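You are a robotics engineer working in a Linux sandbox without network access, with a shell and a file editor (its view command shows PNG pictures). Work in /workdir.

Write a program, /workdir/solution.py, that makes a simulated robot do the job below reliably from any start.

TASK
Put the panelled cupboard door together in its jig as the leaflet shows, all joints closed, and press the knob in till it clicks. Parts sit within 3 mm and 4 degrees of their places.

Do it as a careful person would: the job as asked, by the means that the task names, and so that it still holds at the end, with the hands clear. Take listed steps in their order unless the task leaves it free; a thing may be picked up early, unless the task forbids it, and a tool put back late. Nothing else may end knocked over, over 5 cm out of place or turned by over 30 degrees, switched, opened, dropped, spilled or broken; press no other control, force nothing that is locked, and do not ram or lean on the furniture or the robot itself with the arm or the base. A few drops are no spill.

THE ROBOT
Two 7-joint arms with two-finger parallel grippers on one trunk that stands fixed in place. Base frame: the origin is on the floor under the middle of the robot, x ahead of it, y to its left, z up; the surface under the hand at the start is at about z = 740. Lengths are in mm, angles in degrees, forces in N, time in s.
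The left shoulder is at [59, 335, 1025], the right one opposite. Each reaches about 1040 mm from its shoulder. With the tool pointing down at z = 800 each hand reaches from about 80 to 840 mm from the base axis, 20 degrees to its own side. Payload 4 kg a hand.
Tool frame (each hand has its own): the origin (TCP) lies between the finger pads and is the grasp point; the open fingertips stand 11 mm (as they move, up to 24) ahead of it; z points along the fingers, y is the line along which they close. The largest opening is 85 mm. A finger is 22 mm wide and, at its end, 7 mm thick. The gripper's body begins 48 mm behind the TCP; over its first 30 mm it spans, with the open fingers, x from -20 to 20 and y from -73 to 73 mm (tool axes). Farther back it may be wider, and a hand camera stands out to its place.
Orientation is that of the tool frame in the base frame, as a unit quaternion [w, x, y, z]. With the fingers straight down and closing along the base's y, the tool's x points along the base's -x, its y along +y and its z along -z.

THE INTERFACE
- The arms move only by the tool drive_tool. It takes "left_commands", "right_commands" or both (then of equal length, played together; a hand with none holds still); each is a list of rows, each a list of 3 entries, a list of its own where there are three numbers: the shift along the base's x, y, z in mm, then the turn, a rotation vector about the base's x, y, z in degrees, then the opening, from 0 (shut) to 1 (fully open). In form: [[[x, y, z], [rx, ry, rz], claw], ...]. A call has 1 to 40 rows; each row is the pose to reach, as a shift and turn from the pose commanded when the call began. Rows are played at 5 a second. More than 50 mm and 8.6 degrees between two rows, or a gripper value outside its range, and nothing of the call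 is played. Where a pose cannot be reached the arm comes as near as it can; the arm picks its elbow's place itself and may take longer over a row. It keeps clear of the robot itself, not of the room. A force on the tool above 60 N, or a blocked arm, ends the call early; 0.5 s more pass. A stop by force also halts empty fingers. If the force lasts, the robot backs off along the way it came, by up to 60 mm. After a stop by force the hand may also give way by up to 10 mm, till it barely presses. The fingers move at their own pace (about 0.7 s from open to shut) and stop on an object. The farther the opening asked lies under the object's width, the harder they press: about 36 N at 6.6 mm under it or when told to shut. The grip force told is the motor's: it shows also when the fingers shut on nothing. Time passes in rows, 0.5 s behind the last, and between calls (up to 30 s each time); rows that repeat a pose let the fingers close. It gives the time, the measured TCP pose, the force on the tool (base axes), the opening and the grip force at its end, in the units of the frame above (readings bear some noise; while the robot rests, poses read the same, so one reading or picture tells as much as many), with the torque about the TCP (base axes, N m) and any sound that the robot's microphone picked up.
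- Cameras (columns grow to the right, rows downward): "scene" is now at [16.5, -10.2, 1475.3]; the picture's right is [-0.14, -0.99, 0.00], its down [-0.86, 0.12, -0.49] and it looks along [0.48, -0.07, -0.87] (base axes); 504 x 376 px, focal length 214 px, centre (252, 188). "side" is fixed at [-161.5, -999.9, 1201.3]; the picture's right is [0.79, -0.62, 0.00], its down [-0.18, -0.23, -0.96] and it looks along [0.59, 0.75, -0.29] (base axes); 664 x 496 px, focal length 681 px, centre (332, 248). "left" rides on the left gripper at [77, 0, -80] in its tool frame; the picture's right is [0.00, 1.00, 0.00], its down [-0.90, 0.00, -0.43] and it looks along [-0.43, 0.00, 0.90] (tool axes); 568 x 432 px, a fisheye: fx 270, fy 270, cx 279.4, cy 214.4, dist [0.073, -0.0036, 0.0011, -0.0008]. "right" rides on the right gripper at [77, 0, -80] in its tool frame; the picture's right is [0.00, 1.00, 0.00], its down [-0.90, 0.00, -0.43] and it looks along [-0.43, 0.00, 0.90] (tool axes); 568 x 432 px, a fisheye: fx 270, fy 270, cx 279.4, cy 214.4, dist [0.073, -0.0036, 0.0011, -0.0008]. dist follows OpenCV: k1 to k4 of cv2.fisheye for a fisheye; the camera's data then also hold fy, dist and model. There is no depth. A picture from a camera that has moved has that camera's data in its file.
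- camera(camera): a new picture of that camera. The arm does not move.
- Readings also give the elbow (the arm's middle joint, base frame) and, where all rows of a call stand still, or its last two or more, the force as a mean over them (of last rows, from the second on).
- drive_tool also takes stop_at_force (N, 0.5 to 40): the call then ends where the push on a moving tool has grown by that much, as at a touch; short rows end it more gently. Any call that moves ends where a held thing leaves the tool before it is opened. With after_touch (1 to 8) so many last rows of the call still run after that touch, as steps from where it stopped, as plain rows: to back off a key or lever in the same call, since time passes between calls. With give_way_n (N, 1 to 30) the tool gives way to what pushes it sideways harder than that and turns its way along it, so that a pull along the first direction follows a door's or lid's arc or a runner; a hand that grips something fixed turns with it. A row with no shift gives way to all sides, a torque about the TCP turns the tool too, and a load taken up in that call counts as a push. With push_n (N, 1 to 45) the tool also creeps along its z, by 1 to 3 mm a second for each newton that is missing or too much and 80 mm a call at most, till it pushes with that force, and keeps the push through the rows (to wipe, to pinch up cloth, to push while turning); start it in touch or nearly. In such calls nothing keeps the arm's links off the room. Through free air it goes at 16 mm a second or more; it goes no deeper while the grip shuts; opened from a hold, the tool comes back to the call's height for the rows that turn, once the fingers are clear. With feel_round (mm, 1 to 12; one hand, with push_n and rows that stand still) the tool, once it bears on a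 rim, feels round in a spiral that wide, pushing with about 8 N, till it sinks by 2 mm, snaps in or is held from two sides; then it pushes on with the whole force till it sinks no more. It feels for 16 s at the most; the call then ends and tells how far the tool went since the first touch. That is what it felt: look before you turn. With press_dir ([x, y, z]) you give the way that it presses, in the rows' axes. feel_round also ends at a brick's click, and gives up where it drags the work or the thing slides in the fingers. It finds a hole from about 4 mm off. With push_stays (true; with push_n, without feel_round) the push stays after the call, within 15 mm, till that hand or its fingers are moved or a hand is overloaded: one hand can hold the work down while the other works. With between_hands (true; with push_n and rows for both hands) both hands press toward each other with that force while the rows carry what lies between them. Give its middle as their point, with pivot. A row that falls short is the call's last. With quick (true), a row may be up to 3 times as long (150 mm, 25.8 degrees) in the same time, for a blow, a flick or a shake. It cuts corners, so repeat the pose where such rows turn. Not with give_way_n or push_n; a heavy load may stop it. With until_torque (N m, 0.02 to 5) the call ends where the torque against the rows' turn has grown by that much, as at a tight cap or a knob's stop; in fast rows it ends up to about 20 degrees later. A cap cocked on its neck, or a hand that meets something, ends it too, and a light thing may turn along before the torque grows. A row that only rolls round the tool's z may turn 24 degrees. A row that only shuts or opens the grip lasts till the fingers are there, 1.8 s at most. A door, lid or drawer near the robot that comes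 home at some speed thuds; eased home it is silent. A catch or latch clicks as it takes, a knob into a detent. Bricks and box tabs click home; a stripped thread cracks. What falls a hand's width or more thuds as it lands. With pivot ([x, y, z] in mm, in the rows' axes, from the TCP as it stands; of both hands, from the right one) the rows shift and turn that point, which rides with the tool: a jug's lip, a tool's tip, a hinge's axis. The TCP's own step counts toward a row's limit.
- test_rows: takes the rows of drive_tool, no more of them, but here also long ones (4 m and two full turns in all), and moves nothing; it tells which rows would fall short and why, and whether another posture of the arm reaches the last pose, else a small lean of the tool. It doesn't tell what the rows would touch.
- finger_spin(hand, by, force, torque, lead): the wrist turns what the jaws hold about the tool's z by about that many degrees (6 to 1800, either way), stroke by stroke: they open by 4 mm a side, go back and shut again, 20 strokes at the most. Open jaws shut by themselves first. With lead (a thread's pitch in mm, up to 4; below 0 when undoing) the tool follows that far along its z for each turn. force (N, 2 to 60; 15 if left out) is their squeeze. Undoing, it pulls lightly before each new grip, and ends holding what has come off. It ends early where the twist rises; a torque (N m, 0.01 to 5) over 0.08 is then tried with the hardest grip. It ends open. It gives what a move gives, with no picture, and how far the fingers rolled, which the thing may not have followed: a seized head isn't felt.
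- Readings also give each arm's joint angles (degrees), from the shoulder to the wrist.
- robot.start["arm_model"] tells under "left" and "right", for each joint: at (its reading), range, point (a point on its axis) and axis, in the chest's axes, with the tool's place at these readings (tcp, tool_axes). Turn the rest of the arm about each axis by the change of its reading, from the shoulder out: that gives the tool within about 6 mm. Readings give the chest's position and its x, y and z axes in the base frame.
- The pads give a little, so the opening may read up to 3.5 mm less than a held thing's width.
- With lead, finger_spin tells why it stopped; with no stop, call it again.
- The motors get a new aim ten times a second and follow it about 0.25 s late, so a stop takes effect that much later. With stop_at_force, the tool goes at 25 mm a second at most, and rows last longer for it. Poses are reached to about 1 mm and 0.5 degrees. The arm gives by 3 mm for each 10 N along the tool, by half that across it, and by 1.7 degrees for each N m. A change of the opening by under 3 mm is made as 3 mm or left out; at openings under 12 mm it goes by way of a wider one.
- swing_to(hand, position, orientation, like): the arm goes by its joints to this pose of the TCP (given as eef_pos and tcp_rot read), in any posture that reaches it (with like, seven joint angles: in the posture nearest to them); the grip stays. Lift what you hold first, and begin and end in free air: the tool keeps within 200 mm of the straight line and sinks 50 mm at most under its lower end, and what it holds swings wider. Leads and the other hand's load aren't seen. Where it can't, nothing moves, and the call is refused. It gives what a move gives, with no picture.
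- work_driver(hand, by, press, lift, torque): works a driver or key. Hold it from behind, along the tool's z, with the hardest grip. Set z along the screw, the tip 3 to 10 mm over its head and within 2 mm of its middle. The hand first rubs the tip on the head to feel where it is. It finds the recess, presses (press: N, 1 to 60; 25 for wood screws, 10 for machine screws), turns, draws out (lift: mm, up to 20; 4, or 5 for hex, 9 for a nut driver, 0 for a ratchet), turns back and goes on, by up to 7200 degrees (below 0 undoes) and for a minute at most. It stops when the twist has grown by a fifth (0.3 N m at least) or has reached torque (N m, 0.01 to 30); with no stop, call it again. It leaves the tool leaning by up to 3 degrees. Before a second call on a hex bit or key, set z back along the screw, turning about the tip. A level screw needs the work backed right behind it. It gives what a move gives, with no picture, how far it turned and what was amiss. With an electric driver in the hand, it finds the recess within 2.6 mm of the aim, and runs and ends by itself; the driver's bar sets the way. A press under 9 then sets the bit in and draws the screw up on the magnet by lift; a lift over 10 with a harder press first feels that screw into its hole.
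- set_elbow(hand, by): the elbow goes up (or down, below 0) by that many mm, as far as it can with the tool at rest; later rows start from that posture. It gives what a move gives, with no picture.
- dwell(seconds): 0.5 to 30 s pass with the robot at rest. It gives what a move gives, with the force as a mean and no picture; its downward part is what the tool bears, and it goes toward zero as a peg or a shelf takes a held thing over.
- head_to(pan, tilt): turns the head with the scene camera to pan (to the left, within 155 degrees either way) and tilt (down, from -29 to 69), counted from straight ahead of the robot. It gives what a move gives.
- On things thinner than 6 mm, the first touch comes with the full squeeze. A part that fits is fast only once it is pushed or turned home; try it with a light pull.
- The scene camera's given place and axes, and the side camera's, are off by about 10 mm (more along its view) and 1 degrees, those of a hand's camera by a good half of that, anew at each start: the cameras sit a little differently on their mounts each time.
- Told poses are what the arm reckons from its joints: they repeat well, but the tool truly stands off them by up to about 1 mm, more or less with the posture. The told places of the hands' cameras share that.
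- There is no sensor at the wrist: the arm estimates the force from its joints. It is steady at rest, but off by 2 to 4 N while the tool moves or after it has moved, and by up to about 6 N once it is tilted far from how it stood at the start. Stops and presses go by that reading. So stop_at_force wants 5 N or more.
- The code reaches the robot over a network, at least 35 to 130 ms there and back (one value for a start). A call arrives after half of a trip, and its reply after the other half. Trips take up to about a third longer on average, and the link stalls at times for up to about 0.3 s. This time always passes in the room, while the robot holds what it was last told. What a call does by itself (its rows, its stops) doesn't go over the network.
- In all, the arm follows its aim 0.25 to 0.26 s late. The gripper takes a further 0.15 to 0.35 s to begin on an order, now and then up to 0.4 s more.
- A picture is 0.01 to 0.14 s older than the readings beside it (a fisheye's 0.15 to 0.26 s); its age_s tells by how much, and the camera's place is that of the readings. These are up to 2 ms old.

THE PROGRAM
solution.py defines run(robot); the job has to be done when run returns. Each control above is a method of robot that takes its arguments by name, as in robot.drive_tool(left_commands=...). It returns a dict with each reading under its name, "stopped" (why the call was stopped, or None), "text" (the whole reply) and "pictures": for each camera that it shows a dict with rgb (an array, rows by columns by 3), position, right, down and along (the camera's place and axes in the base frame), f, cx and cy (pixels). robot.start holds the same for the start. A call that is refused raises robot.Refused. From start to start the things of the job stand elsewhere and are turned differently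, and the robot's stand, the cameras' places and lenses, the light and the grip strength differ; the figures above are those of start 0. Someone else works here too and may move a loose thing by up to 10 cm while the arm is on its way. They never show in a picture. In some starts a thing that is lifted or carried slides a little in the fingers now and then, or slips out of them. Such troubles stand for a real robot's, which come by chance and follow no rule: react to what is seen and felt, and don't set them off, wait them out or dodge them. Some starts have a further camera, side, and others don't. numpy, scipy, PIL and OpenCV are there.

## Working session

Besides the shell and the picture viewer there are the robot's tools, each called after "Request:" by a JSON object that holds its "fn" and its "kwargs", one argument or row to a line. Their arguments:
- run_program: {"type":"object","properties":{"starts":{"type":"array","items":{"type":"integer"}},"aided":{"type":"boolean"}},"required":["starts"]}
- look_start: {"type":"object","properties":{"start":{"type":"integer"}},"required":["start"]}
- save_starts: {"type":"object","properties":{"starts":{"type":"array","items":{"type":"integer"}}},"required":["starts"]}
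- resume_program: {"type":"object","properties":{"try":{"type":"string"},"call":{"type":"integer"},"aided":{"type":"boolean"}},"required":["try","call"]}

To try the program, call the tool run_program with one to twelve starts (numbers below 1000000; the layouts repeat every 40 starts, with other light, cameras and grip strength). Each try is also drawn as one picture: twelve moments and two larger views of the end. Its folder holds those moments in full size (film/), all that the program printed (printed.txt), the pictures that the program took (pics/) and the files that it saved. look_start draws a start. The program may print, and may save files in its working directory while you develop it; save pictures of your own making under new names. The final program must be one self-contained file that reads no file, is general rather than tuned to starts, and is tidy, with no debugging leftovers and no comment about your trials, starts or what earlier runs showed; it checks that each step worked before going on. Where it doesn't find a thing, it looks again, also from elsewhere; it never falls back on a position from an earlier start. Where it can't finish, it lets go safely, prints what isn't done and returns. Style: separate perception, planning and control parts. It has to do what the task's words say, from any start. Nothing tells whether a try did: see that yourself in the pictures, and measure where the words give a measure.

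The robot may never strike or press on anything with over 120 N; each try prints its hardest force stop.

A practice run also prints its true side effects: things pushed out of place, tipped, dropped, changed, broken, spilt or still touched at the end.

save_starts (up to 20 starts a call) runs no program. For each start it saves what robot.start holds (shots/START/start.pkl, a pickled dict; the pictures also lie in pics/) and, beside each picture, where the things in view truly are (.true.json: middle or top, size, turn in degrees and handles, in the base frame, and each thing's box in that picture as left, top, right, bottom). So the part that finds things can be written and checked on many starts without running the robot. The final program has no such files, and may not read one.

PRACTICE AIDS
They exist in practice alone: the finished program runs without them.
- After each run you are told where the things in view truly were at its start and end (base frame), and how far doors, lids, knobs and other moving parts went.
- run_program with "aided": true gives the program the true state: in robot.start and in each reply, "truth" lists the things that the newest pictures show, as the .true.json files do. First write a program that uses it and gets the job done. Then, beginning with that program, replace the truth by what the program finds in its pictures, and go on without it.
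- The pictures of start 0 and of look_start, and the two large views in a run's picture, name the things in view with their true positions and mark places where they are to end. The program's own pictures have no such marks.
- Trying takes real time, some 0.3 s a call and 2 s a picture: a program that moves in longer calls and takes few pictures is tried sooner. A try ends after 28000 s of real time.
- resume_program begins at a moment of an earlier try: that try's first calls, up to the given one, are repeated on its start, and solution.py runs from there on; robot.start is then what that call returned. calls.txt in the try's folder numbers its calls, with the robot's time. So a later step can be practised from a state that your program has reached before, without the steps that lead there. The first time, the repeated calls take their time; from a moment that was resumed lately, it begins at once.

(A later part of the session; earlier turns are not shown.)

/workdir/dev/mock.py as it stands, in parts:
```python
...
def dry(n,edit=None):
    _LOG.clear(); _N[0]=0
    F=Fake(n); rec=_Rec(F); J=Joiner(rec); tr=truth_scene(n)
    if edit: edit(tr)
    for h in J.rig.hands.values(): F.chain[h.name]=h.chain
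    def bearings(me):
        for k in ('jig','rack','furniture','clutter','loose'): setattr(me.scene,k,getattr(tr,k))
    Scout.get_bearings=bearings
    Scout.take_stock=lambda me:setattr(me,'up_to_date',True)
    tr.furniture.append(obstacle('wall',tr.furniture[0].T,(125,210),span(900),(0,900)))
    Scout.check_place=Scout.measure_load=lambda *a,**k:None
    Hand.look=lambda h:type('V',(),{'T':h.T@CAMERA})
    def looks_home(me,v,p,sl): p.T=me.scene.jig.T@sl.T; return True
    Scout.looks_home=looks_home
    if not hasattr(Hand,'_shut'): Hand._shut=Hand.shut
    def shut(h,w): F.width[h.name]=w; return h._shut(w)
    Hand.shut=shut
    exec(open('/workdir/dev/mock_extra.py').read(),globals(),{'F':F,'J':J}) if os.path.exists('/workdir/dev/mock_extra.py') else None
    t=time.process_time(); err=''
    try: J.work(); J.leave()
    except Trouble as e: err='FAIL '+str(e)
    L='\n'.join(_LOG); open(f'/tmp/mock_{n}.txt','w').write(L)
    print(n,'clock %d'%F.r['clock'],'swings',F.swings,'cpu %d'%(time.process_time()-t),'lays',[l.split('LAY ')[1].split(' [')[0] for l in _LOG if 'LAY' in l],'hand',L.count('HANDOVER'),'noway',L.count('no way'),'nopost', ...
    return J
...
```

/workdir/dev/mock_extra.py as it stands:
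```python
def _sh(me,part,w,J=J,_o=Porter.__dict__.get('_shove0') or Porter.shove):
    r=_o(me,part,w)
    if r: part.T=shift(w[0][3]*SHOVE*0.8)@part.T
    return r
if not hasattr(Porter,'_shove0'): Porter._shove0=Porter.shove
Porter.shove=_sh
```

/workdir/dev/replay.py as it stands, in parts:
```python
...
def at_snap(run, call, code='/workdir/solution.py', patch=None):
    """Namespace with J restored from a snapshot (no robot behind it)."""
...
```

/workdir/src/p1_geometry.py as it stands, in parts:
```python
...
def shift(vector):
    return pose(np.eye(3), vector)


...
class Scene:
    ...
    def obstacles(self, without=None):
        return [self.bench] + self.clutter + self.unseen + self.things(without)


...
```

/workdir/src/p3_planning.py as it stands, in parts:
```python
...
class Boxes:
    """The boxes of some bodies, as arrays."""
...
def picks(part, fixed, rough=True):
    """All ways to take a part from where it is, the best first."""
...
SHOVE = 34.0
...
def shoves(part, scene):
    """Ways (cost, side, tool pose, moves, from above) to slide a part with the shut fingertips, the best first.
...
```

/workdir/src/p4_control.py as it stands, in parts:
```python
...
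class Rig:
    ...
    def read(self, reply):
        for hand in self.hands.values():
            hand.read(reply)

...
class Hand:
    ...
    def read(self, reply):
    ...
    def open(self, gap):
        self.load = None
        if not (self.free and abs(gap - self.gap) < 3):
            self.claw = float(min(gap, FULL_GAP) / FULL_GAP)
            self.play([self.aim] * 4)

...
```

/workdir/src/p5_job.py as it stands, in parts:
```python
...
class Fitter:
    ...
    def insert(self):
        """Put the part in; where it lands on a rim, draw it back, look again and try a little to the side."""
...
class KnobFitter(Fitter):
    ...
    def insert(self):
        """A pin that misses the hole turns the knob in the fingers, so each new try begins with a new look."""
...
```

```bash
cd /workdir && python - <<'E'
s=open('dev/mock_extra.py').read()
s=s.replace("if r: part.T=shift(w[0][3]*SHOVE*0.8)@part.T","part.T=shift(w[0][3][0]*0.8)@part.T")
open('dev/mock_extra.py','w').write(s)
E
cat > /tmp/k3.py <<'E'
import sys; sys.path.insert(0,'/workdir/dev')
from replay import *
G=at_snap('029_start146',485); globals().update(G); sc=J.scene
p=[b for b in sc.loose if b.kind=='panel'][1]
for k in range(3):
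    o=picks(p,Boxes(sc.obstacles(p))); print(sc.jig.position,len(o),[(round(x.cost,1),x.grip.width) for x in o[:3]])
    for c,side,tool,way,up in shoves(p,sc)[:3]: print(up,round(c,1),side,tool[:3,3].round(),tool[:3,2].round(2),tool[:3,0].round(2),way)
    for b in sc.obstacles():
        if b is not sc.bench: b.T=shift(-50*X)@b.T
E
python /tmp/k3.py; python dev/mock.py "[28]" 2>&1 | tail
```

```text
[718.55 -90.29 740.  ] 0 []
[668.55 -90.29 740.  ] 0 []
True 9.9 -1 [ 727. -164.  814.] [ 0.  0. -1.] [0.34 0.94 0.  ] [array([ 34.77, -12.65,   0.  ])]
True 9.9 -1 [ 727. -164.  814.] [ 0.  0. -1.] [1. 0. 0.] [array([37.,  0.,  0.])]
True 9.9 -1 [ 727. -164.  812.] [ 0.  0. -1.] [-0.  1.  0.] [array([37.,  0.,  0.])]
[618.55 -90.29 740.  ] 0 []
True 9.1 -1 [ 677. -164.  814.] [ 0.  0. -1.] [1. 0. 0.] [array([37.,  0.,  0.])]
True 9.1 -1 [ 677. -164.  812.] [ 0.  0. -1.] [-0.  1.  0.] [array([37.,  0.,  0.])]
True 9.1 -1 [ 677. -164.  812.] [ 0.  0. -1.] [ 0. -1.  0.] [array([37.,  0.,  0.])]
28 clock 628 swings 101 cpu 23 lays ['knob'] hand 2 noway 4 nopost 0 costs ['2.0', '0.3', '1.2', '1.6', '0.0', '0.0', '2.2', '0.0'] [] 
```

```bash
cd /workdir && cp -r src src_v8 && python dev/build.py dev/drops2.py
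```

```text
3059 lines
```

Request:
{"fn": "run_program", "kwargs": {
  "starts": [160,162,163,165,168,171,172,174,176,178,183,185],
  "aided": true
}}

```text
start 160: the program ran to its end; ended at 1582 s after 877 calls; force stops 0; side effects: none; picture: runs/035_start160/film.png
truly, at the start (base frame, mm): plain oak stile middle [618.0, 327.0, 750.0], turned -4.0 degrees; drilled oak stile middle [503.0, 204.0, 750.0], turned -16.0 degrees; oak end rail middle [449.0, -24.0, 750.0], turned -102.0 degrees; oak end rail middle [471.0, -351.0, 750.0], turned 112.0 degrees; oak double grooved rail middle [466.0, -152.0, 750.0], turned -149.0 degrees; raised ash panel middle [613.0, -315.0, 808.0], turned -90.0 degrees; raised ash panel middle [683.0, -315.0, 808.0], turned -90.0 degrees; turned walnut knob middle [373.0, -135.0, 751.0], turned -102.0 degrees; yellow duster middle [573.0, -497.0, 765.0], its own corners [[450.0, -554.0, 761.0], [402.0, -488.0, 761.0], [698.0, -437.0, 774.0], [745.0, -509.0, 761.0]], 37% lying open; polished walnut board middle [573.0, -497.0, 750.0], turned -90.0 degrees; leaflet middle [937.0, -10.0, 953.0], turned -90.0 degrees
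truly, at the end (base frame, mm): plain oak stile middle [618.0, -40.0, 770.0], turned -90.0 degrees; drilled oak stile middle [618.0, -40.0, 916.0], turned 90.0 degrees; oak end rail middle [619.0, -172.0, 843.0], turned 90.0 degrees; oak end rail middle [618.0, 92.0, 843.0], turned -90.0 degrees; oak double grooved rail middle [618.0, -40.0, 843.0], turned -90.0 degrees; raised ash panel middle [618.0, 26.0, 842.0], turned 90.0 degrees; raised ash panel middle [618.0, -106.0, 842.0], turned -90.0 degrees; turned walnut knob middle [599.0, 26.0, 919.0], turned -90.0 degrees; yellow duster middle [573.0, -497.0, 765.0], its own corners [[450.0, -554.0, 761.0], [402.0, -488.0, 761.0], [698.0, -437.0, 774.0], [745.0, -509.0, 761.0]], 37% lying open; polished walnut board middle [573.0, -497.0, 750.0], turned -90.0 degrees
Looking again, since the fingers did not get hold of the end rail.
Looking again, since the panel slipped out of the right hand.
Looking again, since the fingers did not get hold of the panel.
Looking again, since the panel slipped out of the right hand.
The door is together and its knob is in.

start 162: the program ran to its end; ended at 1134 s after 687 calls; force stops 0; side effects: none; picture: runs/035_start162/film.png
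truly, at the start (base frame, mm): plain oak stile middle [677.0, 223.0, 750.0], turned -5.0 degrees; drilled oak stile middle [598.0, 146.0, 750.0], turned -2.0 degrees; oak end rail middle [450.0, -142.0, 750.0], turned 95.0 degrees; oak end rail middle [442.0, -427.0, 750.0], turned -91.0 degrees; oak double grooved rail middle [497.0, -324.0, 750.0], turned 55.0 degrees; raised ash panel middle [613.0, -365.0, 808.0], turned -90.0 degrees; raised ash panel middle [683.0, -365.0, 808.0], turned -90.0 degrees; turned walnut knob middle [397.0, -43.0, 751.0], turned 121.0 degrees; yellow duster middle [573.0, -547.0, 765.0], its own corners [[450.0, -604.0, 761.0], [402.0, -538.0, 761.0], [698.0, -487.0, 774.0], [745.0, -559.0, 761.0]], 37% lying open; polished walnut board middle [573.0, -547.0, 750.0], turned -90.0 degrees
truly, at the end (base frame, mm): plain oak stile middle [618.0, -89.0, 770.0], turned -90.0 degrees; drilled oak stile middle [619.0, -89.0, 916.0], turned 90.0 degrees; oak end rail middle [619.0, -221.0, 843.0], turned 90.0 degrees; oak end rail middle [618.0, 43.0, 843.0], turned -90.0 degrees; oak double grooved rail middle [618.0, -89.0, 843.0], turned -90.0 degrees; raised ash panel middle [618.0, -23.0, 842.0], turned -90.0 degrees; raised ash panel middle [618.0, -155.0, 842.0], turned -90.0 degrees; turned walnut knob middle [599.0, -23.0, 919.0], turned 90.0 degrees; yellow duster middle [573.0, -547.0, 765.0], its own corners [[450.0, -604.0, 761.0], [402.0, -538.0, 761.0], [698.0, -487.0, 774.0], [745.0, -559.0, 761.0]], 37% lying open; polished walnut board middle [573.0, -547.0, 750.0], turned -90.0 degrees
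Looking again, since the drilled stile slipped out of the left hand.
The door is together and its knob is in.

start 163: the program ran to its end; ended at 2460 s after 1375 calls; force stops 0; side effects: none; picture: runs/035_start163/film.png
truly, at the start (base frame, mm): plain oak stile middle [547.0, 347.0, 750.0], turned 158.0 degrees; drilled oak stile middle [498.0, 214.0, 750.0], turned -171.0 degrees; oak end rail middle [474.0, -95.0, 750.0], turned -172.0 degrees; oak end rail middle [436.0, -336.0, 750.0], turned -96.0 degrees; oak double grooved rail middle [381.0, -200.0, 750.0], turned -11.0 degrees; raised ash panel middle [563.0, -315.0, 808.0], turned -90.0 degrees; raised ash panel middle [633.0, -315.0, 808.0], turned -90.0 degrees; turned walnut knob middle [366.0, -14.0, 751.0], turned -158.0 degrees; yellow duster middle [523.0, -497.0, 765.0], its own corners [[400.0, -554.0, 761.0], [352.0, -488.0, 761.0], [648.0, -437.0, 774.0], [695.0, -509.0, 761.0]], 37% lying open; polished walnut board middle [523.0, -497.0, 750.0], turned -90.0 degrees
truly, at the end (base frame, mm): plain oak stile middle [568.0, -39.0, 770.0], turned 90.0 degrees; drilled oak stile middle [568.0, -39.0, 916.0], turned 90.0 degrees; oak end rail middle [567.0, -171.0, 843.0], turned 89.0 degrees; oak end rail middle [569.0, 93.0, 843.0], turned -91.0 degrees; oak double grooved rail middle [568.0, -39.0, 843.0], turned -91.0 degrees; raised ash panel middle [568.0, 27.0, 842.0], turned -91.0 degrees; raised ash panel middle [568.0, -105.0, 842.0], turned 89.0 degrees; turned walnut knob middle [549.0, 27.0, 919.0], turned -90.0 degrees; yellow duster middle [523.0, -497.0, 765.0], its own corners [[400.0, -554.0, 761.0], [352.0, -488.0, 761.0], [648.0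, -437.0, 774.0], [695.0, -509.0, 761.0]], 37% lying open; polished walnut board middle [523.0, -497.0, 750.0], turned -90.0 degrees
Looking again, since the panel slipped out of the right hand.
Looking again, since the panel slipped out of the right hand.
Looking again, since the panel slipped out of the left hand.
Looking again, since the panel slipped out of the right hand.
Looking again, since no hand gets to the panel.
Looking again, since no hand gets to the panel.
Looking again, since the fingers did not get hold of the panel.
Looking again, since the panel slipped out of the right hand.
Looking again, since the drilled stile slipped out of the left hand.
The door is together and its knob is in.

start 165: the program ran to its end; ended at 2578 s after 1372 calls; force stops 0; side effects: none; picture: runs/035_start165/film.png
truly, at the start (base frame, mm): plain oak stile middle [634.0, 306.0, 750.0], turned -174.0 degrees; drilled oak stile middle [602.0, 222.0, 750.0], turned -177.0 degrees; oak end rail middle [461.0, -234.0, 750.0], turned 70.0 degrees; oak end rail middle [489.0, -329.0, 750.0], turned -102.0 degrees; oak double grooved rail middle [454.0, -112.0, 750.0], turned -132.0 degrees; raised ash panel middle [613.0, -315.0, 808.0], turned -90.0 degrees; raised ash panel middle [683.0, -315.0, 808.0], turned -90.0 degrees; turned walnut knob middle [437.0, 118.0, 751.0], turned -56.0 degrees; yellow duster middle [573.0, -497.0, 765.0], its own corners [[450.0, -554.0, 761.0], [402.0, -488.0, 761.0], [698.0, -437.0, 774.0], [745.0, -509.0, 761.0]], 37% lying open; polished walnut board middle [573.0, -497.0, 750.0], turned -90.0 degrees
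truly, at the end (base frame, mm): plain oak stile middle [618.0, -39.0, 770.0], turned 90.0 degrees; drilled oak stile middle [602.0, 222.0, 750.0], turned -177.0 degrees; oak end rail middle [618.0, -171.0, 843.0], turned 89.0 degrees; oak end rail middle [618.0, 93.0, 843.0], turned -90.0 degrees; oak double grooved rail middle [618.0, -39.0, 843.0], turned -89.0 degrees; raised ash panel middle [707.0, -524.0, 771.0], turned 173.0 degrees; raised ash panel middle [618.0, -105.0, 842.0], turned -90.0 degrees; turned walnut knob middle [437.0, 118.0, 751.0], turned -56.0 degrees; yellow duster middle [574.0, -499.0, 764.0], its own corners [[450.0, -553.0, 761.0], [403.0, -488.0, 761.0], [701.0, -445.0, 772.0], [745.0, -509.0, 761.0]], 38% lying open; polished walnut board middle [573.0, -497.0, 750.0], turned -90.0 degrees
Looking again, since the end rail slipped out of the right hand.
Looking again, since the end rail slipped out of the right hand.
Looking again, since the panel slipped out of the right hand.
Looking again, since the panel slipped out of the right hand.
Looking again, since no panel can be found.
Looking again, since no panel can be found.
Looking again, since no panel can be found.
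Looking again, since no panel can be found.
Looking again, since no panel can be found.
Giving up, since no panel can be found.
Not done: left panel, top stile, knob.

start 168: the program ran to its end; ended at 1875 s after 1058 calls; force stops 0; side effects: none; picture: runs/035_start168/film.png
truly, at the start (base frame, mm): plain oak stile middle [640.0, 387.0, 750.0], turned -11.0 degrees; drilled oak stile middle [587.0, 280.0, 750.0], turned -3.0 degrees; oak end rail middle [815.0, 88.0, 750.0], turned 5.0 degrees; oak end rail middle [533.0, -222.0, 750.0], turned 106.0 degrees; oak double grooved rail middle [505.0, 49.0, 750.0], turned 167.0 degrees; raised ash panel middle [663.0, -215.0, 808.0], turned -90.0 degrees; raised ash panel middle [733.0, -215.0, 808.0], turned -90.0 degrees; turned walnut knob middle [594.0, -72.0, 751.0], turned -170.0 degrees
truly, at the end (base frame, mm): plain oak stile middle [668.0, 60.0, 770.0], turned -90.0 degrees; drilled oak stile middle [587.0, 280.0, 750.0], turned -3.0 degrees; oak end rail middle [669.0, 192.0, 843.0], turned -90.0 degrees; oak end rail middle [668.0, -73.0, 843.0], turned 90.0 degrees; oak double grooved rail middle [668.0, 59.0, 843.0], turned 90.0 degrees; raised ash panel middle [669.0, -6.0, 842.0], turned -90.0 degrees; raised ash panel middle [814.0, 26.0, 747.0], turned 10.0 degrees; turned walnut knob middle [562.0, -51.0, 751.0], turned 35.0 degrees; yellow duster middle [623.0, -397.0, 765.0], its own corners [[500.0, -454.0, 761.0], [452.0, -389.0, 761.0], [748.0, -337.0, 774.0], [795.0, -409.0, 761.0]], 37% lying open; polished walnut board middle [623.0, -397.0, 750.0], turned -90.0 degrees
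Looking again, since the rail is not where it should be.
Looking again, since the panel slipped out of the right hand.
Looking again, since no panel can be taken.
Looking again, since no panel can be taken.
Looking again, since no panel can be taken.
Looking again, since no panel can be taken.
Looking again, since no panel can be taken.
Looking again, since no panel can be taken.
Giving up, since no panel can be taken.
Not done: left panel, top stile, knob.

start 171: the program ran to its end; ended at 1483 s after 855 calls; force stops 0; side effects: none; picture: runs/035_start171/film.png
truly, at the start (base frame, mm): plain oak stile middle [567.0, 331.0, 750.0], turned -8.0 degrees; drilled oak stile middle [565.0, 223.0, 750.0], turned 177.0 degrees; oak end rail middle [431.0, -99.0, 750.0], turned 173.0 degrees; oak end rail middle [430.0, -299.0, 750.0], turned -100.0 degrees; oak double grooved rail middle [448.0, -227.0, 750.0], turned -93.0 degrees; raised ash panel middle [563.0, -265.0, 808.0], turned -90.0 degrees; raised ash panel middle [633.0, -265.0, 808.0], turned -90.0 degrees; turned walnut knob middle [636.0, 3.0, 751.0], turned -93.0 degrees; leaflet middle [887.0, 40.0, 953.0], turned -90.0 degrees; yellow duster middle [523.0, -447.0, 765.0], its own corners [[400.0, -504.0, 761.0], [352.0, -439.0, 761.0], [648.0, -387.0, 774.0], [695.0, -459.0, 761.0]], 37% lying open; polished walnut board middle [523.0, -447.0, 750.0], turned -90.0 degrees
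truly, at the end (base frame, mm): plain oak stile middle [568.0, 10.0, 770.0], turned -90.0 degrees; drilled oak stile middle [568.0, 10.0, 916.0], turned 90.0 degrees; oak end rail middle [567.0, -122.0, 843.0], turned 89.0 degrees; oak end rail middle [569.0, 142.0, 843.0], turned -90.0 degrees; oak double grooved rail middle [568.0, 10.0, 843.0], turned -91.0 degrees; raised ash panel middle [568.0, 77.0, 842.0], turned 89.0 degrees; raised ash panel middle [568.0, -57.0, 842.0], turned 89.0 degrees; turned walnut knob middle [549.0, 76.0, 919.0], turned -90.0 degrees; yellow duster middle [523.0, -447.0, 765.0], its own corners [[400.0, -504.0, 761.0], [352.0, -439.0, 761.0], [648.0, -387.0, 774.0], [695.0, -459.0, 761.0]], 37% lying open; polished walnut board middle [523.0, -447.0, 750.0], turned -90.0 degrees
Looking again, since the end rail slipped out of the right hand.
Looking again, since the panel slipped out of the right hand.
Looking again, since the panel slipped out of the right hand.
Looking again, since the fingers did not get hold of the drilled stile.
The door is together and its knob is in.

start 172: the program ran to its end; ended at 1446 s after 825 calls; force stops 0; side effects: none; picture: runs/035_start172/film.png
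truly, at the start (base frame, mm): plain oak stile middle [523.0, 378.0, 750.0], turned -9.0 degrees; drilled oak stile middle [538.0, 238.0, 750.0], turned -24.0 degrees; oak end rail middle [377.0, -32.0, 750.0], turned 146.0 degrees; oak end rail middle [433.0, -301.0, 750.0], turned -91.0 degrees; oak double grooved rail middle [425.0, -188.0, 750.0], turned -104.0 degrees; raised ash panel middle [563.0, -265.0, 808.0], turned -90.0 degrees; raised ash panel middle [633.0, -265.0, 808.0], turned -90.0 degrees; turned walnut knob middle [713.0, -10.0, 751.0], turned 114.0 degrees; yellow duster middle [523.0, -447.0, 765.0], its own corners [[400.0, -504.0, 761.0], [352.0, -439.0, 761.0], [648.0, -387.0, 774.0], [695.0, -459.0, 761.0]], 37% lying open; polished walnut board middle [523.0, -447.0, 750.0], turned -90.0 degrees; leaflet middle [887.0, 40.0, 953.0], turned -90.0 degrees
truly, at the end (base frame, mm): plain oak stile middle [568.0, 10.0, 770.0], turned 90.0 degrees; drilled oak stile middle [568.0, 10.0, 916.0], turned 90.0 degrees; oak end rail middle [569.0, -122.0, 843.0], turned 90.0 degrees; oak end rail middle [568.0, 142.0, 843.0], turned -89.0 degrees; oak double grooved rail middle [568.0, 10.0, 843.0], turned -90.0 degrees; raised ash panel middle [568.0, 76.0, 842.0], turned -90.0 degrees; raised ash panel middle [568.0, -56.0, 842.0], turned -90.0 degrees; turned walnut knob middle [549.0, 76.0, 919.0], turned -90.0 degrees; yellow duster middle [523.0, -447.0, 765.0], its own corners [[400.0, -504.0, 761.0], [352.0, -439.0, 761.0], [648.0, -387.0, 774.0], [695.0, -459.0, 761.0]], 37% lying open; polished walnut board middle [523.0, -447.0, 750.0], turned -90.0 degrees
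Looking again, since the end rail slipped out of the right hand.
Looking again, since the panel slipped out of the right hand.
The door is together and its knob is in.

start 174: the program ran to its end; ended at 5786 s after 2872 calls; force stops 0; side effects: none; picture: runs/035_start174/film.png
truly, at the start (base frame, mm): plain oak stile middle [641.0, 339.0, 750.0], turned -5.0 degrees; drilled oak stile middle [680.0, 253.0, 750.0], turned -5.0 degrees; oak end rail middle [528.0, -63.0, 750.0], turned -70.0 degrees; oak end rail middle [844.0, -285.0, 750.0], turned -175.0 degrees; oak double grooved rail middle [516.0, -196.0, 750.0], turned -73.0 degrees; raised ash panel middle [663.0, -265.0, 808.0], turned -90.0 degrees; raised ash panel middle [733.0, -265.0, 808.0], turned -90.0 degrees; turned walnut knob middle [735.0, -27.0, 751.0], turned 168.0 degrees
truly, at the end (base frame, mm): plain oak stile middle [668.0, 10.0, 770.0], turned -90.0 degrees; drilled oak stile middle [680.0, 253.0, 750.0], turned -5.0 degrees; oak end rail middle [668.0, -122.0, 843.0], turned 89.0 degrees; oak end rail middle [668.0, 142.0, 843.0], turned -89.0 degrees; oak double grooved rail middle [668.0, 10.0, 843.0], turned 90.0 degrees; raised ash panel middle [891.0, 49.0, 747.0], turned -14.0 degrees; raised ash panel middle [716.0, -347.0, 816.0], turned 91.0 degrees; turned walnut knob middle [576.0, -132.0, 761.0], turned -82.0 degrees; yellow duster middle [623.0, -448.0, 765.0], its own corners [[500.0, -504.0, 761.0], [452.0, -438.0, 761.0], [748.0, -398.0, 786.0], [794.0, -461.0, 761.0]], 37% lying open; polished walnut board middle [623.0, -447.0, 750.0], turned -90.0 degrees
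Looking again, since the knob slipped out of the right hand.
Looking again, since the panel slipped out of the right hand.
Looking again, since the panel slipped out of the right hand.
Looking again, since no panel can be taken.
Looking again, since no panel can be taken.
Looking again, since no panel can be taken.
Looking again, since no panel can be taken.
Looking again, since no panel can be taken.
Giving up, since no panel can be taken.
Not done: right panel, left panel, top stile, knob.

start 176: the program ran to its end; ended at 2105 s after 1222 calls; force stops 0; side effects: none; picture: runs/035_start176/film.png
truly, at the start (base frame, mm): plain oak stile middle [680.0, 387.0, 750.0], turned -176.0 degrees; drilled oak stile middle [752.0, 232.0, 750.0], turned 168.0 degrees; oak end rail middle [580.0, -103.0, 750.0], turned -95.0 degrees; oak end rail middle [567.0, -308.0, 750.0], turned -79.0 degrees; oak double grooved rail middle [588.0, -205.0, 750.0], turned -82.0 degrees; raised ash panel middle [713.0, -265.0, 808.0], turned -90.0 degrees; raised ash panel middle [783.0, -265.0, 808.0], turned -90.0 degrees; turned walnut knob middle [536.0, 32.0, 751.0], turned 153.0 degrees; yellow duster middle [673.0, -447.0, 765.0], its own corners [[550.0, -504.0, 761.0], [502.0, -438.0, 761.0], [798.0, -387.0, 774.0], [845.0, -459.0, 761.0]], 37% lying open; polished walnut board middle [673.0, -447.0, 750.0], turned -90.0 degrees
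truly, at the end (base frame, mm): 
Looking again, since the rail is not where it should be.
Looking again, since the panel slipped out of the right hand.
Looking again, since the panel slipped out of the right hand.
Looking again, since no panel can be taken.
Looking again, since no panel can be taken.
Looking again, since no panel can be taken.
Looking again, since no panel can be taken.
Looking again, since no panel can be taken.
Giving up, since no panel can be taken.
Not done: right panel, top stile, knob.

start 178: the program ran to its end; ended at 2351 s after 1321 calls; force stops 0; side effects: none; picture: runs/035_start178/film.png
truly, at the start (base frame, mm): plain oak stile middle [499.0, 324.0, 750.0], turned 6.0 degrees; drilled oak stile middle [582.0, 242.0, 750.0], turned 174.0 degrees; oak end rail middle [419.0, -74.0, 750.0], turned 52.0 degrees; oak end rail middle [410.0, -298.0, 750.0], turned -102.0 degrees; oak double grooved rail middle [427.0, -222.0, 750.0], turned -84.0 degrees; raised ash panel middle [563.0, -265.0, 808.0], turned -90.0 degrees; raised ash panel middle [633.0, -265.0, 808.0], turned -90.0 degrees; turned walnut knob middle [509.0, 76.0, 751.0], turned -103.0 degrees; yellow duster middle [523.0, -447.0, 765.0], its own corners [[400.0, -504.0, 761.0], [352.0, -438.0, 761.0], [648.0, -387.0, 774.0], [695.0, -459.0, 761.0]], 37% lying open; polished walnut board middle [523.0, -447.0, 750.0], turned -90.0 degrees; leaflet middle [880.0, 40.0, 953.0], turned -90.0 degrees
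truly, at the end (base frame, mm): plain oak stile middle [568.0, 10.0, 770.0], turned 90.0 degrees; drilled oak stile middle [582.0, 242.0, 750.0], turned 174.0 degrees; oak end rail middle [568.0, -122.0, 843.0], turned 91.0 degrees; oak end rail middle [567.0, 142.0, 843.0], turned -91.0 degrees; oak double grooved rail middle [568.0, 10.0, 843.0], turned 91.0 degrees; raised ash panel middle [604.0, -413.0, 770.0], turned 174.0 degrees; raised ash panel middle [568.0, -56.0, 842.0], turned -90.0 degrees; turned walnut knob middle [453.0, 20.0, 751.0], turned -55.0 degrees; yellow duster middle [523.0, -447.0, 764.0], its own corners [[401.0, -503.0, 761.0], [353.0, -437.0, 761.0], [643.0, -385.0, 761.0], [694.0, -456.0, 761.0]], 37% lying open; polished walnut board middle [523.0, -447.0, 750.0], turned -90.0 degrees
Looking again, since the plain stile slipped out of the left hand.
Looking again, since the middle rail slipped out of the right hand.
Looking again, since the middle rail slipped out of the left hand.
Looking again, since the middle rail slipped out of the left hand.
Looking again, since the panel slipped out of the right hand.
Looking again, since the panel slipped out of the right hand.
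Looking again, since no panel can be found.
Looking again, since no panel can be found.
Looking again, since no panel can be taken.
Looking again, since no panel can be found.
Looking again, since no panel can be taken.
Giving up, since no panel can be taken.
Not done: left panel, top stile, knob.

start 183: the program ran to its end; ended at 2071 s after 1148 calls; force stops 0; side effects: none; picture: runs/035_start183/film.png
truly, at the start (base frame, mm): plain oak stile middle [526.0, 298.0, 750.0], turned -4.0 degrees; drilled oak stile middle [568.0, 182.0, 750.0], turned 4.0 degrees; oak end rail middle [432.0, -6.0, 750.0], turned 137.0 degrees; oak end rail middle [429.0, -370.0, 750.0], turned -93.0 degrees; oak double grooved rail middle [396.0, -190.0, 750.0], turned -117.0 degrees; raised ash panel middle [563.0, -315.0, 808.0], turned -90.0 degrees; raised ash panel middle [633.0, -315.0, 808.0], turned -90.0 degrees; turned walnut knob middle [330.0, -86.0, 751.0], turned 134.0 degrees; yellow duster middle [523.0, -497.0, 765.0], its own corners [[400.0, -554.0, 761.0], [352.0, -488.0, 761.0], [648.0, -437.0, 774.0], [695.0, -509.0, 761.0]], 37% lying open; polished walnut board middle [523.0, -497.0, 750.0], turned -90.0 degrees; leaflet middle [887.0, -10.0, 953.0], turned -90.0 degrees
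truly, at the end (base frame, mm): plain oak stile middle [568.0, -40.0, 770.0], turned 90.0 degrees; drilled oak stile middle [568.0, -40.0, 916.0], turned 90.0 degrees; oak end rail middle [568.0, 92.0, 843.0], turned -90.0 degrees; oak end rail middle [569.0, -172.0, 843.0], turned 90.0 degrees; oak double grooved rail middle [568.0, -40.0, 843.0], turned -90.0 degrees; raised ash panel middle [568.0, 26.0, 842.0], turned -90.0 degrees; raised ash panel middle [568.0, -106.0, 842.0], turned 90.0 degrees; turned walnut knob middle [549.0, 26.0, 919.0], turned -90.0 degrees; yellow duster middle [523.0, -497.0, 765.0], its own corners [[400.0, -554.0, 761.0], [352.0, -488.0, 761.0], [648.0, -437.0, 774.0], [695.0, -509.0, 761.0]], 37% lying open; polished walnut board middle [523.0, -497.0, 750.0], turned -90.0 degrees
Looking again, since the plain stile slipped out of the left hand.
Looking again, since the panel slipped out of the right hand.
Looking again, since the panel slipped out of the right hand.
Looking again, since the panel slipped out of the right hand.
Looking again, since the knob slipped out of the right hand.
The door is together and its knob is in.

start 185: the program ran to its end; ended at 1334 s after 795 calls; force stops 0; side effects: none; picture: runs/035_start185/film.png
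truly, at the start (base frame, mm): plain oak stile middle [671.0, 195.0, 750.0], turned 14.0 degrees; drilled oak stile middle [830.0, -103.0, 750.0], turned -91.0 degrees; oak end rail middle [569.0, -93.0, 750.0], turned -145.0 degrees; oak end rail middle [544.0, -421.0, 750.0], turned 85.0 degrees; oak double grooved rail middle [562.0, -346.0, 750.0], turned -99.0 degrees; raised ash panel middle [713.0, -365.0, 808.0], turned -90.0 degrees; raised ash panel middle [783.0, -365.0, 808.0], turned -90.0 degrees; turned walnut knob middle [602.0, -247.0, 751.0], turned -119.0 degrees; yellow duster middle [673.0, -547.0, 765.0], its own corners [[550.0, -604.0, 761.0], [502.0, -538.0, 761.0], [798.0, -487.0, 774.0], [845.0, -559.0, 761.0]], 37% lying open; polished walnut board middle [673.0, -547.0, 750.0], turned -90.0 degrees
truly, at the end (base frame, mm): plain oak stile middle [718.0, -90.0, 770.0], turned -90.0 degrees; drilled oak stile middle [478.0, 131.0, 750.0], turned -89.0 degrees; oak end rail middle [861.0, -269.0, 758.0], turned -78.0 degrees; oak end rail middle [718.0, 43.0, 843.0], turned -91.0 degrees; oak double grooved rail middle [718.0, -89.0, 843.0], turned 89.0 degrees; raised ash panel middle [713.0, -365.0, 808.0], turned -90.0 degrees; raised ash panel middle [784.0, -366.0, 808.0], turned -90.0 degrees; turned walnut knob middle [602.0, -247.0, 751.0], turned -119.0 degrees; yellow duster middle [673.0, -547.0, 765.0], its own corners [[550.0, -604.0, 761.0], [502.0, -538.0, 761.0], [798.0, -487.0, 774.0], [845.0, -559.0, 761.0]], 37% lying open; polished walnut board middle [673.0, -547.0, 750.0], turned -90.0 degrees
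Looking again, since the fingers did not get hold of the drilled stile.
Looking again, since the end rail slipped out of the right hand.
Looking again, since no end rail can be taken.
Looking again, since no end rail can be taken.
Looking again, since no end rail can be taken.
Looking again, since no end rail can be taken.
Looking again, since no end rail can be taken.
Giving up, since no end rail can be taken.
Not done: right rail, right panel, left panel, top stile, knob.
```

```bash
cd /workdir; for s in 160 163 165 168 171 172 174 176 178 183 185; do echo == $s; awk '/DROP (panel)|DROP end rail \[ *[78]/{f=1} f' runs/035_start$s/log.txt | grep -E "DROP|TROUBLE.*(slipped|hold|gets)|STRAY.*array|TAKE panel|LAY|CLOSED .*panel|SHOVE|HANDOVER|STRUCK" | sed -e 's/array//g' -e 's/(last fit.*//' -e 's/toolz.*\] w/w/' -e 's/HANDOVER.*/HANDOVER/' | head -17 | cut -c1-120; done
```

```text
== 160
[372] DROP panel [ 647.28 -156.65  986.29]
[374] TROUBLE the panel slipped out of the right hand 
[439] STRAY panel [ 647.28 -156.65] (([ 640.22, -173.13,  838.54]), ([-0.  , -1.  ,  0.07]))
[439] TAKE panel [ 640.22 -173.13  838.54] -1 cost 8.4 w 72 open 82 
[456] TROUBLE the fingers did not get hold of the panel 
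[523] STRAY panel [ 640.22 -173.13] (([ 718.93, -168.27,  751.83]), ([-0.02, -0.08,  1.  ]))
[523] TAKE panel [ 718.93 -168.27  751.83] -1 cost 4.2 w 72 open 82 
[535] HANDOVER
[542] DROP panel [ 726.23 -160.41  886.31]
[544] TROUBLE the panel slipped out of the right hand 
[608] STRAY panel [ 726.23 -160.41] (([ 731.71, -160.66,  748.92]), ([-0.  , -0.01,  1.  ]))
[608] TAKE panel [ 731.71 -160.66  748.92] -1 cost 4.1 w 72 open 82 
[621] HANDOVER
[672] CLOSED right panel
[672] TAKE panel [ 613.89 -315.23  808.49] -1 cost 0.0 w 14 open 30 
[721] CLOSED left panel
[741] HANDOVER
== 163
[429] DROP panel [ 617.16 -204.46  942.7 ]
[431] TROUBLE the panel slipped out of the right hand 
[478] STRAY panel [ 617.16 -204.46] (([ 681.58, -102.7 ,  749.56]), ([-0.  , -0.03,  1.  ]))
[478] TAKE panel [ 681.58 -102.7   749.56] -1 cost 4.0 w 72 open 82 
[492] HANDOVER
[503] DROP panel [668.51  18.45 952.12]
[505] TROUBLE the panel slipped out of the right hand 
[568] STRAY panel [668.51  18.45] (([695.64,  33.06, 748.57]), ([0.01, 0.02, 1.  ]))
[568] TAKE panel [695.64  33.06 748.57] 1 cost 4.2 w 72 open 82 
[583] TROUBLE the panel slipped out of the left hand 
[648] STRAY panel [695.87  33.65] (([695.4 ,  32.41, 748.35]), ([0.02, 0.  , 1.  ]))
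[648] TAKE panel [695.4   32.41 748.35] 1 cost 4.3 w 72 open 82 
[665] HANDOVER
[711] CLOSED right panel
[711] TAKE panel [ 563.04 -315.03  808.53] -1 cost 0.0 w 14 open 30 
[736] TROUBLE the panel slipped out of the right hand 
[794] STRAY panel [ 623.22 -152.49] (([ 602.36, -200.69,  800.61]), ([-0.84, -0.23,  0.49]))
== 165
[429] DROP panel [ 682.5  -292.62  875.79]
[431] TROUBLE the panel slipped out of the right hand 
[468] TAKE panel [ 613.27 -314.85  808.49] -1 cost 0.0 w 14 open 30 
[483] DROP panel [ 643.58 -337.76  918.12]
[485] TROUBLE the panel slipped out of the right hand 
[682] TAKE panel [ 683.2  -312.36  808.5 ] -1 cost 0.0 w 14 open 30 
[715] CLOSED right panel
== 168
[475] DROP panel [ 739.81 -149.35  888.95]
[477] TROUBLE the panel slipped out of the right hand 
[533] STRAY panel [ 739.81 -149.35] (([798.19, -44.36, 748.75]), ([-0.02, -0.01,  1.  ]))
[533] SHOVE panel [798.19 -44.36 748.75]
[608] STRAY panel [795.82 -45.81] (([808.29, -24.21, 748.85]), ([ 0.01, -0.  , -1.  ]))
[608] SHOVE panel [808.29 -24.21 748.85]
[686] STRAY panel [805.51 -25.38] (([818.23,  -5.91, 748.84]), ([-0., -0.,  1.]))
[686] SHOVE panel [818.23  -5.91 748.84]
[760] STRAY panel [817.8   -5.53] (([813.62,  24.96, 748.97]), ([-0.01, -0.  ,  1.  ]))
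[760] SHOVE panel [813.62  24.96 748.97]
[830] STRAY panel [812.08  24.04] (([820.88,  -7.01, 749.26]), ([-0.02,  0.  ,  1.  ]))
[830] SHOVE panel [820.88  -7.01 749.26]
[900] STRAY panel [819.83  -5.84] (([813.68,  24.67, 748.69]), ([0.01, 0.  , 1.  ]))
== 171
[388] DROP panel [ 635.09 -127.89  944.87]
[390] TROUBLE the panel slipped out of the right hand 
[456] STRAY panel [ 635.09 -127.89] (([648.74, -10.28, 756.24]), ([ 0.02,  0.17, -0.99]))
[456] TAKE panel [648.74 -10.28 756.24] -1 cost 4.6 w 72 open 82 
[475] HANDOVER
[476] DROP panel [675.55  15.75 843.77]
[478] TROUBLE the panel slipped out of the right hand 
[543] STRAY panel [675.55  15.75] (([682.01,  12.35, 749.74]), ([-0.,  0.,  1.]))
[543] TAKE panel [682.01  12.35 749.74] 1 cost 4.1 w 72 open 82 
[557] HANDOVER
[601] CLOSED right panel
[601] TAKE panel [ 563.13 -264.71  808.49] -1 cost 0.0 w 14 open 30 
[645] CLOSED left panel
[660] TROUBLE the fingers did not get hold of the drilled stile 
[711] HANDOVER
== 172
[477] DROP panel [ 640.34 -174.63  933.2 ]
[479] TROUBLE the panel slipped out of the right hand 
[537] STRAY panel [ 640.34 -174.63] (([ 759.51, -251.3 ,  748.03]), ([-0.  , -0.01, -1.  ]))
[537] SHOVE panel [ 759.51 -251.3   748.03]
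[598] STRAY panel [ 759.91 -251.58] (([ 764.59, -274.99,  748.33]), ([ 0.  , -0.02,  1.  ]))
[598] TAKE panel [ 764.59 -274.99  748.33] -1 cost 5.7 w 72 open 82 
[610] HANDOVER
[654] CLOSED left panel
[668] HANDOVER
== 174
[476] DROP panel [ 702.58 -147.72  974.2 ]
[478] TROUBLE the panel slipped out of the right hand 
[626] TAKE panel [ 662.69 -264.23  808.52] -1 cost 0.1 w 14 open 30 
[639] DROP panel [ 735.11 -183.19  939.77]
[641] TROUBLE the panel slipped out of the right hand 
[738] STRAY panel [813.87 -11.33] (([818.35, -12.79, 748.99]), ([-0.  , -0.01,  1.  ]))
[828] SHOVE panel [818.35 -12.79 748.99]
[892] STRAY panel [817.59 -11.36] (([831.99, -33.04, 749.2 ]), ([-0.01,  0.  , -1.  ]))
[1011] SHOVE panel [831.99 -33.04 749.2 ]
[1082] STRAY panel [832.26 -31.77] (([838.82,  -2.43, 749.66]), ([ 0.02, -0.01, -1.  ]))
[1209] SHOVE panel [838.82  -2.43 749.66]
[1290] STRAY panel [838.55  -1.64] (([847.56,  14.45, 749.56]), ([ 0.01, -0.01, -1.  ]))
[1415] SHOVE panel [847.56  14.45 749.56]
[1488] STRAY panel [847.39  13.47] (([872.88,  34.09, 748.62]), ([ 0.03, -0.  ,  1.  ]))
[1612] SHOVE panel [872.88  34.09 748.62]
[1691] STRAY panel [871.41  34.45] (([889.94,  47.55, 749.04]), ([ 0.03, -0.01, -1.  ]))
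== 176
[344] DROP panel [ 754.24 -194.75  948.31]
[346] TROUBLE the panel slipped out of the right hand 
[406] STRAY panel [ 754.24 -194.75] (([781.72, -64.71, 770.15]), ([-0.09,  0.38, -0.92]))
[406] TAKE panel [ 783.65 -264.42  808.49] -1 cost 1.7 w 14 open 30 
[421] DROP panel [ 761.02 -108.52  978.56]
[423] TROUBLE the panel slipped out of the right hand 
[486] STRAY panel [781.72 -64.71] (([ 812.07, -128.75,  765.96]), ([0.18, 0.21, 0.96]))
[571] SHOVE panel [ 812.07 -128.75  765.96]
[643] STRAY panel [ 812.07 -128.75] (([ 827.32, -132.28,  756.9 ]), ([ 0.13, -0.08, -0.99]))
[681] STRAY panel [781.72 -64.71] (([802.75, -47.47, 756.1 ]), ([ 0.09, -0.09,  0.99]))
[681] TAKE panel [ 827.32 -132.28  756.9 ] -1 cost 8.3 w 72 open 82 
[696] HANDOVER
[753] CLOSED left panel
[753] SHOVE panel [802.75 -47.47 756.1 ]
[844] STRAY panel [802.75 -47.47] (([824.88, -42.07, 748.78]), ([-0.02, -0.01,  1.  ]))
[844] SHOVE panel [824.88 -42.07 748.78]
[930] STRAY panel [824.93 -42.31] (([845.49, -74.06, 749.02]), ([ 0.03, -0.  ,  1.  ]))
== 178
[522] DROP panel [ 633.88 -243.97  876.11]
[524] TROUBLE the panel slipped out of the right hand 
[561] TAKE panel [ 563.04 -264.72  808.5 ] -1 cost 0.0 w 14 open 30 
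[575] DROP panel [ 575.99 -258.38  883.81]
[577] TROUBLE the panel slipped out of the right hand 
[742] TAKE panel [ 631.65 -235.37  808.5 ] -1 cost 0.0 w 14 open 30 
[777] CLOSED right panel
[1057] STRAY panel [825. -70.] (([ 833.74, -128.48,  767.19]), ([ 0.05,  0.58, -0.81]))
[1293] STRAY panel [824. -68.] (([ 837.96, -122.7 ,  762.36]), ([0.22, 0.56, 0.8 ]))
== 183
[366] DROP panel [ 641.99 -278.69  880.73]
[368] TROUBLE the panel slipped out of the right hand 
[463] STRAY panel [ 689.46 -129.74] (([ 693.74, -129.06,  749.59]), ([-0.01, -0.  ,  1.  ]))
[463] TAKE panel [ 693.74 -129.06  749.59] -1 cost 4.0 w 72 open 82 
[481] TROUBLE the panel slipped out of the right hand 
[541] STRAY panel [ 694.19 -128.35] (([ 691.39, -131.66,  750.05]), ([ 0.01, -0.  ,  1.  ]))
[541] TAKE panel [ 691.39 -131.66  750.05] -1 cost 4.0 w 72 open 82 
[558] HANDOVER
[561] DROP panel [713.06 -65.   877.89]
[563] TROUBLE the panel slipped out of the right hand 
[631] STRAY panel [713.06 -65.  ] (([715.17, -66.33, 749.62]), ([-0.01,  0.  ,  1.  ]))
[631] SHOVE panel [715.17 -66.33 749.62]
[707] STRAY panel [715.33 -66.15] (([687.63, -87.76, 749.73]), ([0.02, 0.  , 1.  ]))
[707] TAKE panel [687.63 -87.76 749.73] -1 cost 4.0 w 72 open 82 
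[723] HANDOVER
[778] CLOSED right panel
[778] TAKE panel [ 563.34 -315.15  808.5 ] -1 cost 0.0 w 14 open 30 
== 185
[338] DROP end rail [ 719.42 -235.5   890.12]
[340] TROUBLE the end rail slipped out of the right hand 
[380] SHOVE end rail [ 793.07 -276.58  758.  ]
[427] SHOVE end rail [ 821.48 -275.67  758.  ]
[474] SHOVE end rail [ 821.69 -276.39  758.  ]
[517] SHOVE end rail [ 823.03 -277.69  758.  ]
[565] SHOVE end rail [ 842.32 -272.01  758.  ]
```

```bash
cd /workdir; ls; wc -l src/*.py; diff -rq src src_v8; ls dev; ls runs | tail -15
```

```text
dev
pics
runs
shots
solution.py
src
src_v1
src_v2
src_v3
src_v4
src_v5
src_v6
src_v7
src_v8
start0
   356 src/p1_geometry.py
   716 src/p2_perception.py
   858 src/p3_planning.py
   335 src/p4_control.py
   713 src/p5_job.py
  2978 total
base.py
build.py
cases.pkl
dbg.py
dims.py
drops.py
drops2.py
ed.py
geo.py
grab.py
hooks.py
lg.sh
maps.py
mock.py
mock_extra.py
mont.py
replay.py
snap.py
survey0.py
tail.py
x_flat.py
032_start127
033_start130
034_start139
035_start160
035_start162
035_start163
035_start165
035_start168
035_start171
035_start172
035_start174
035_start176
035_start178
035_start183
035_start185
```

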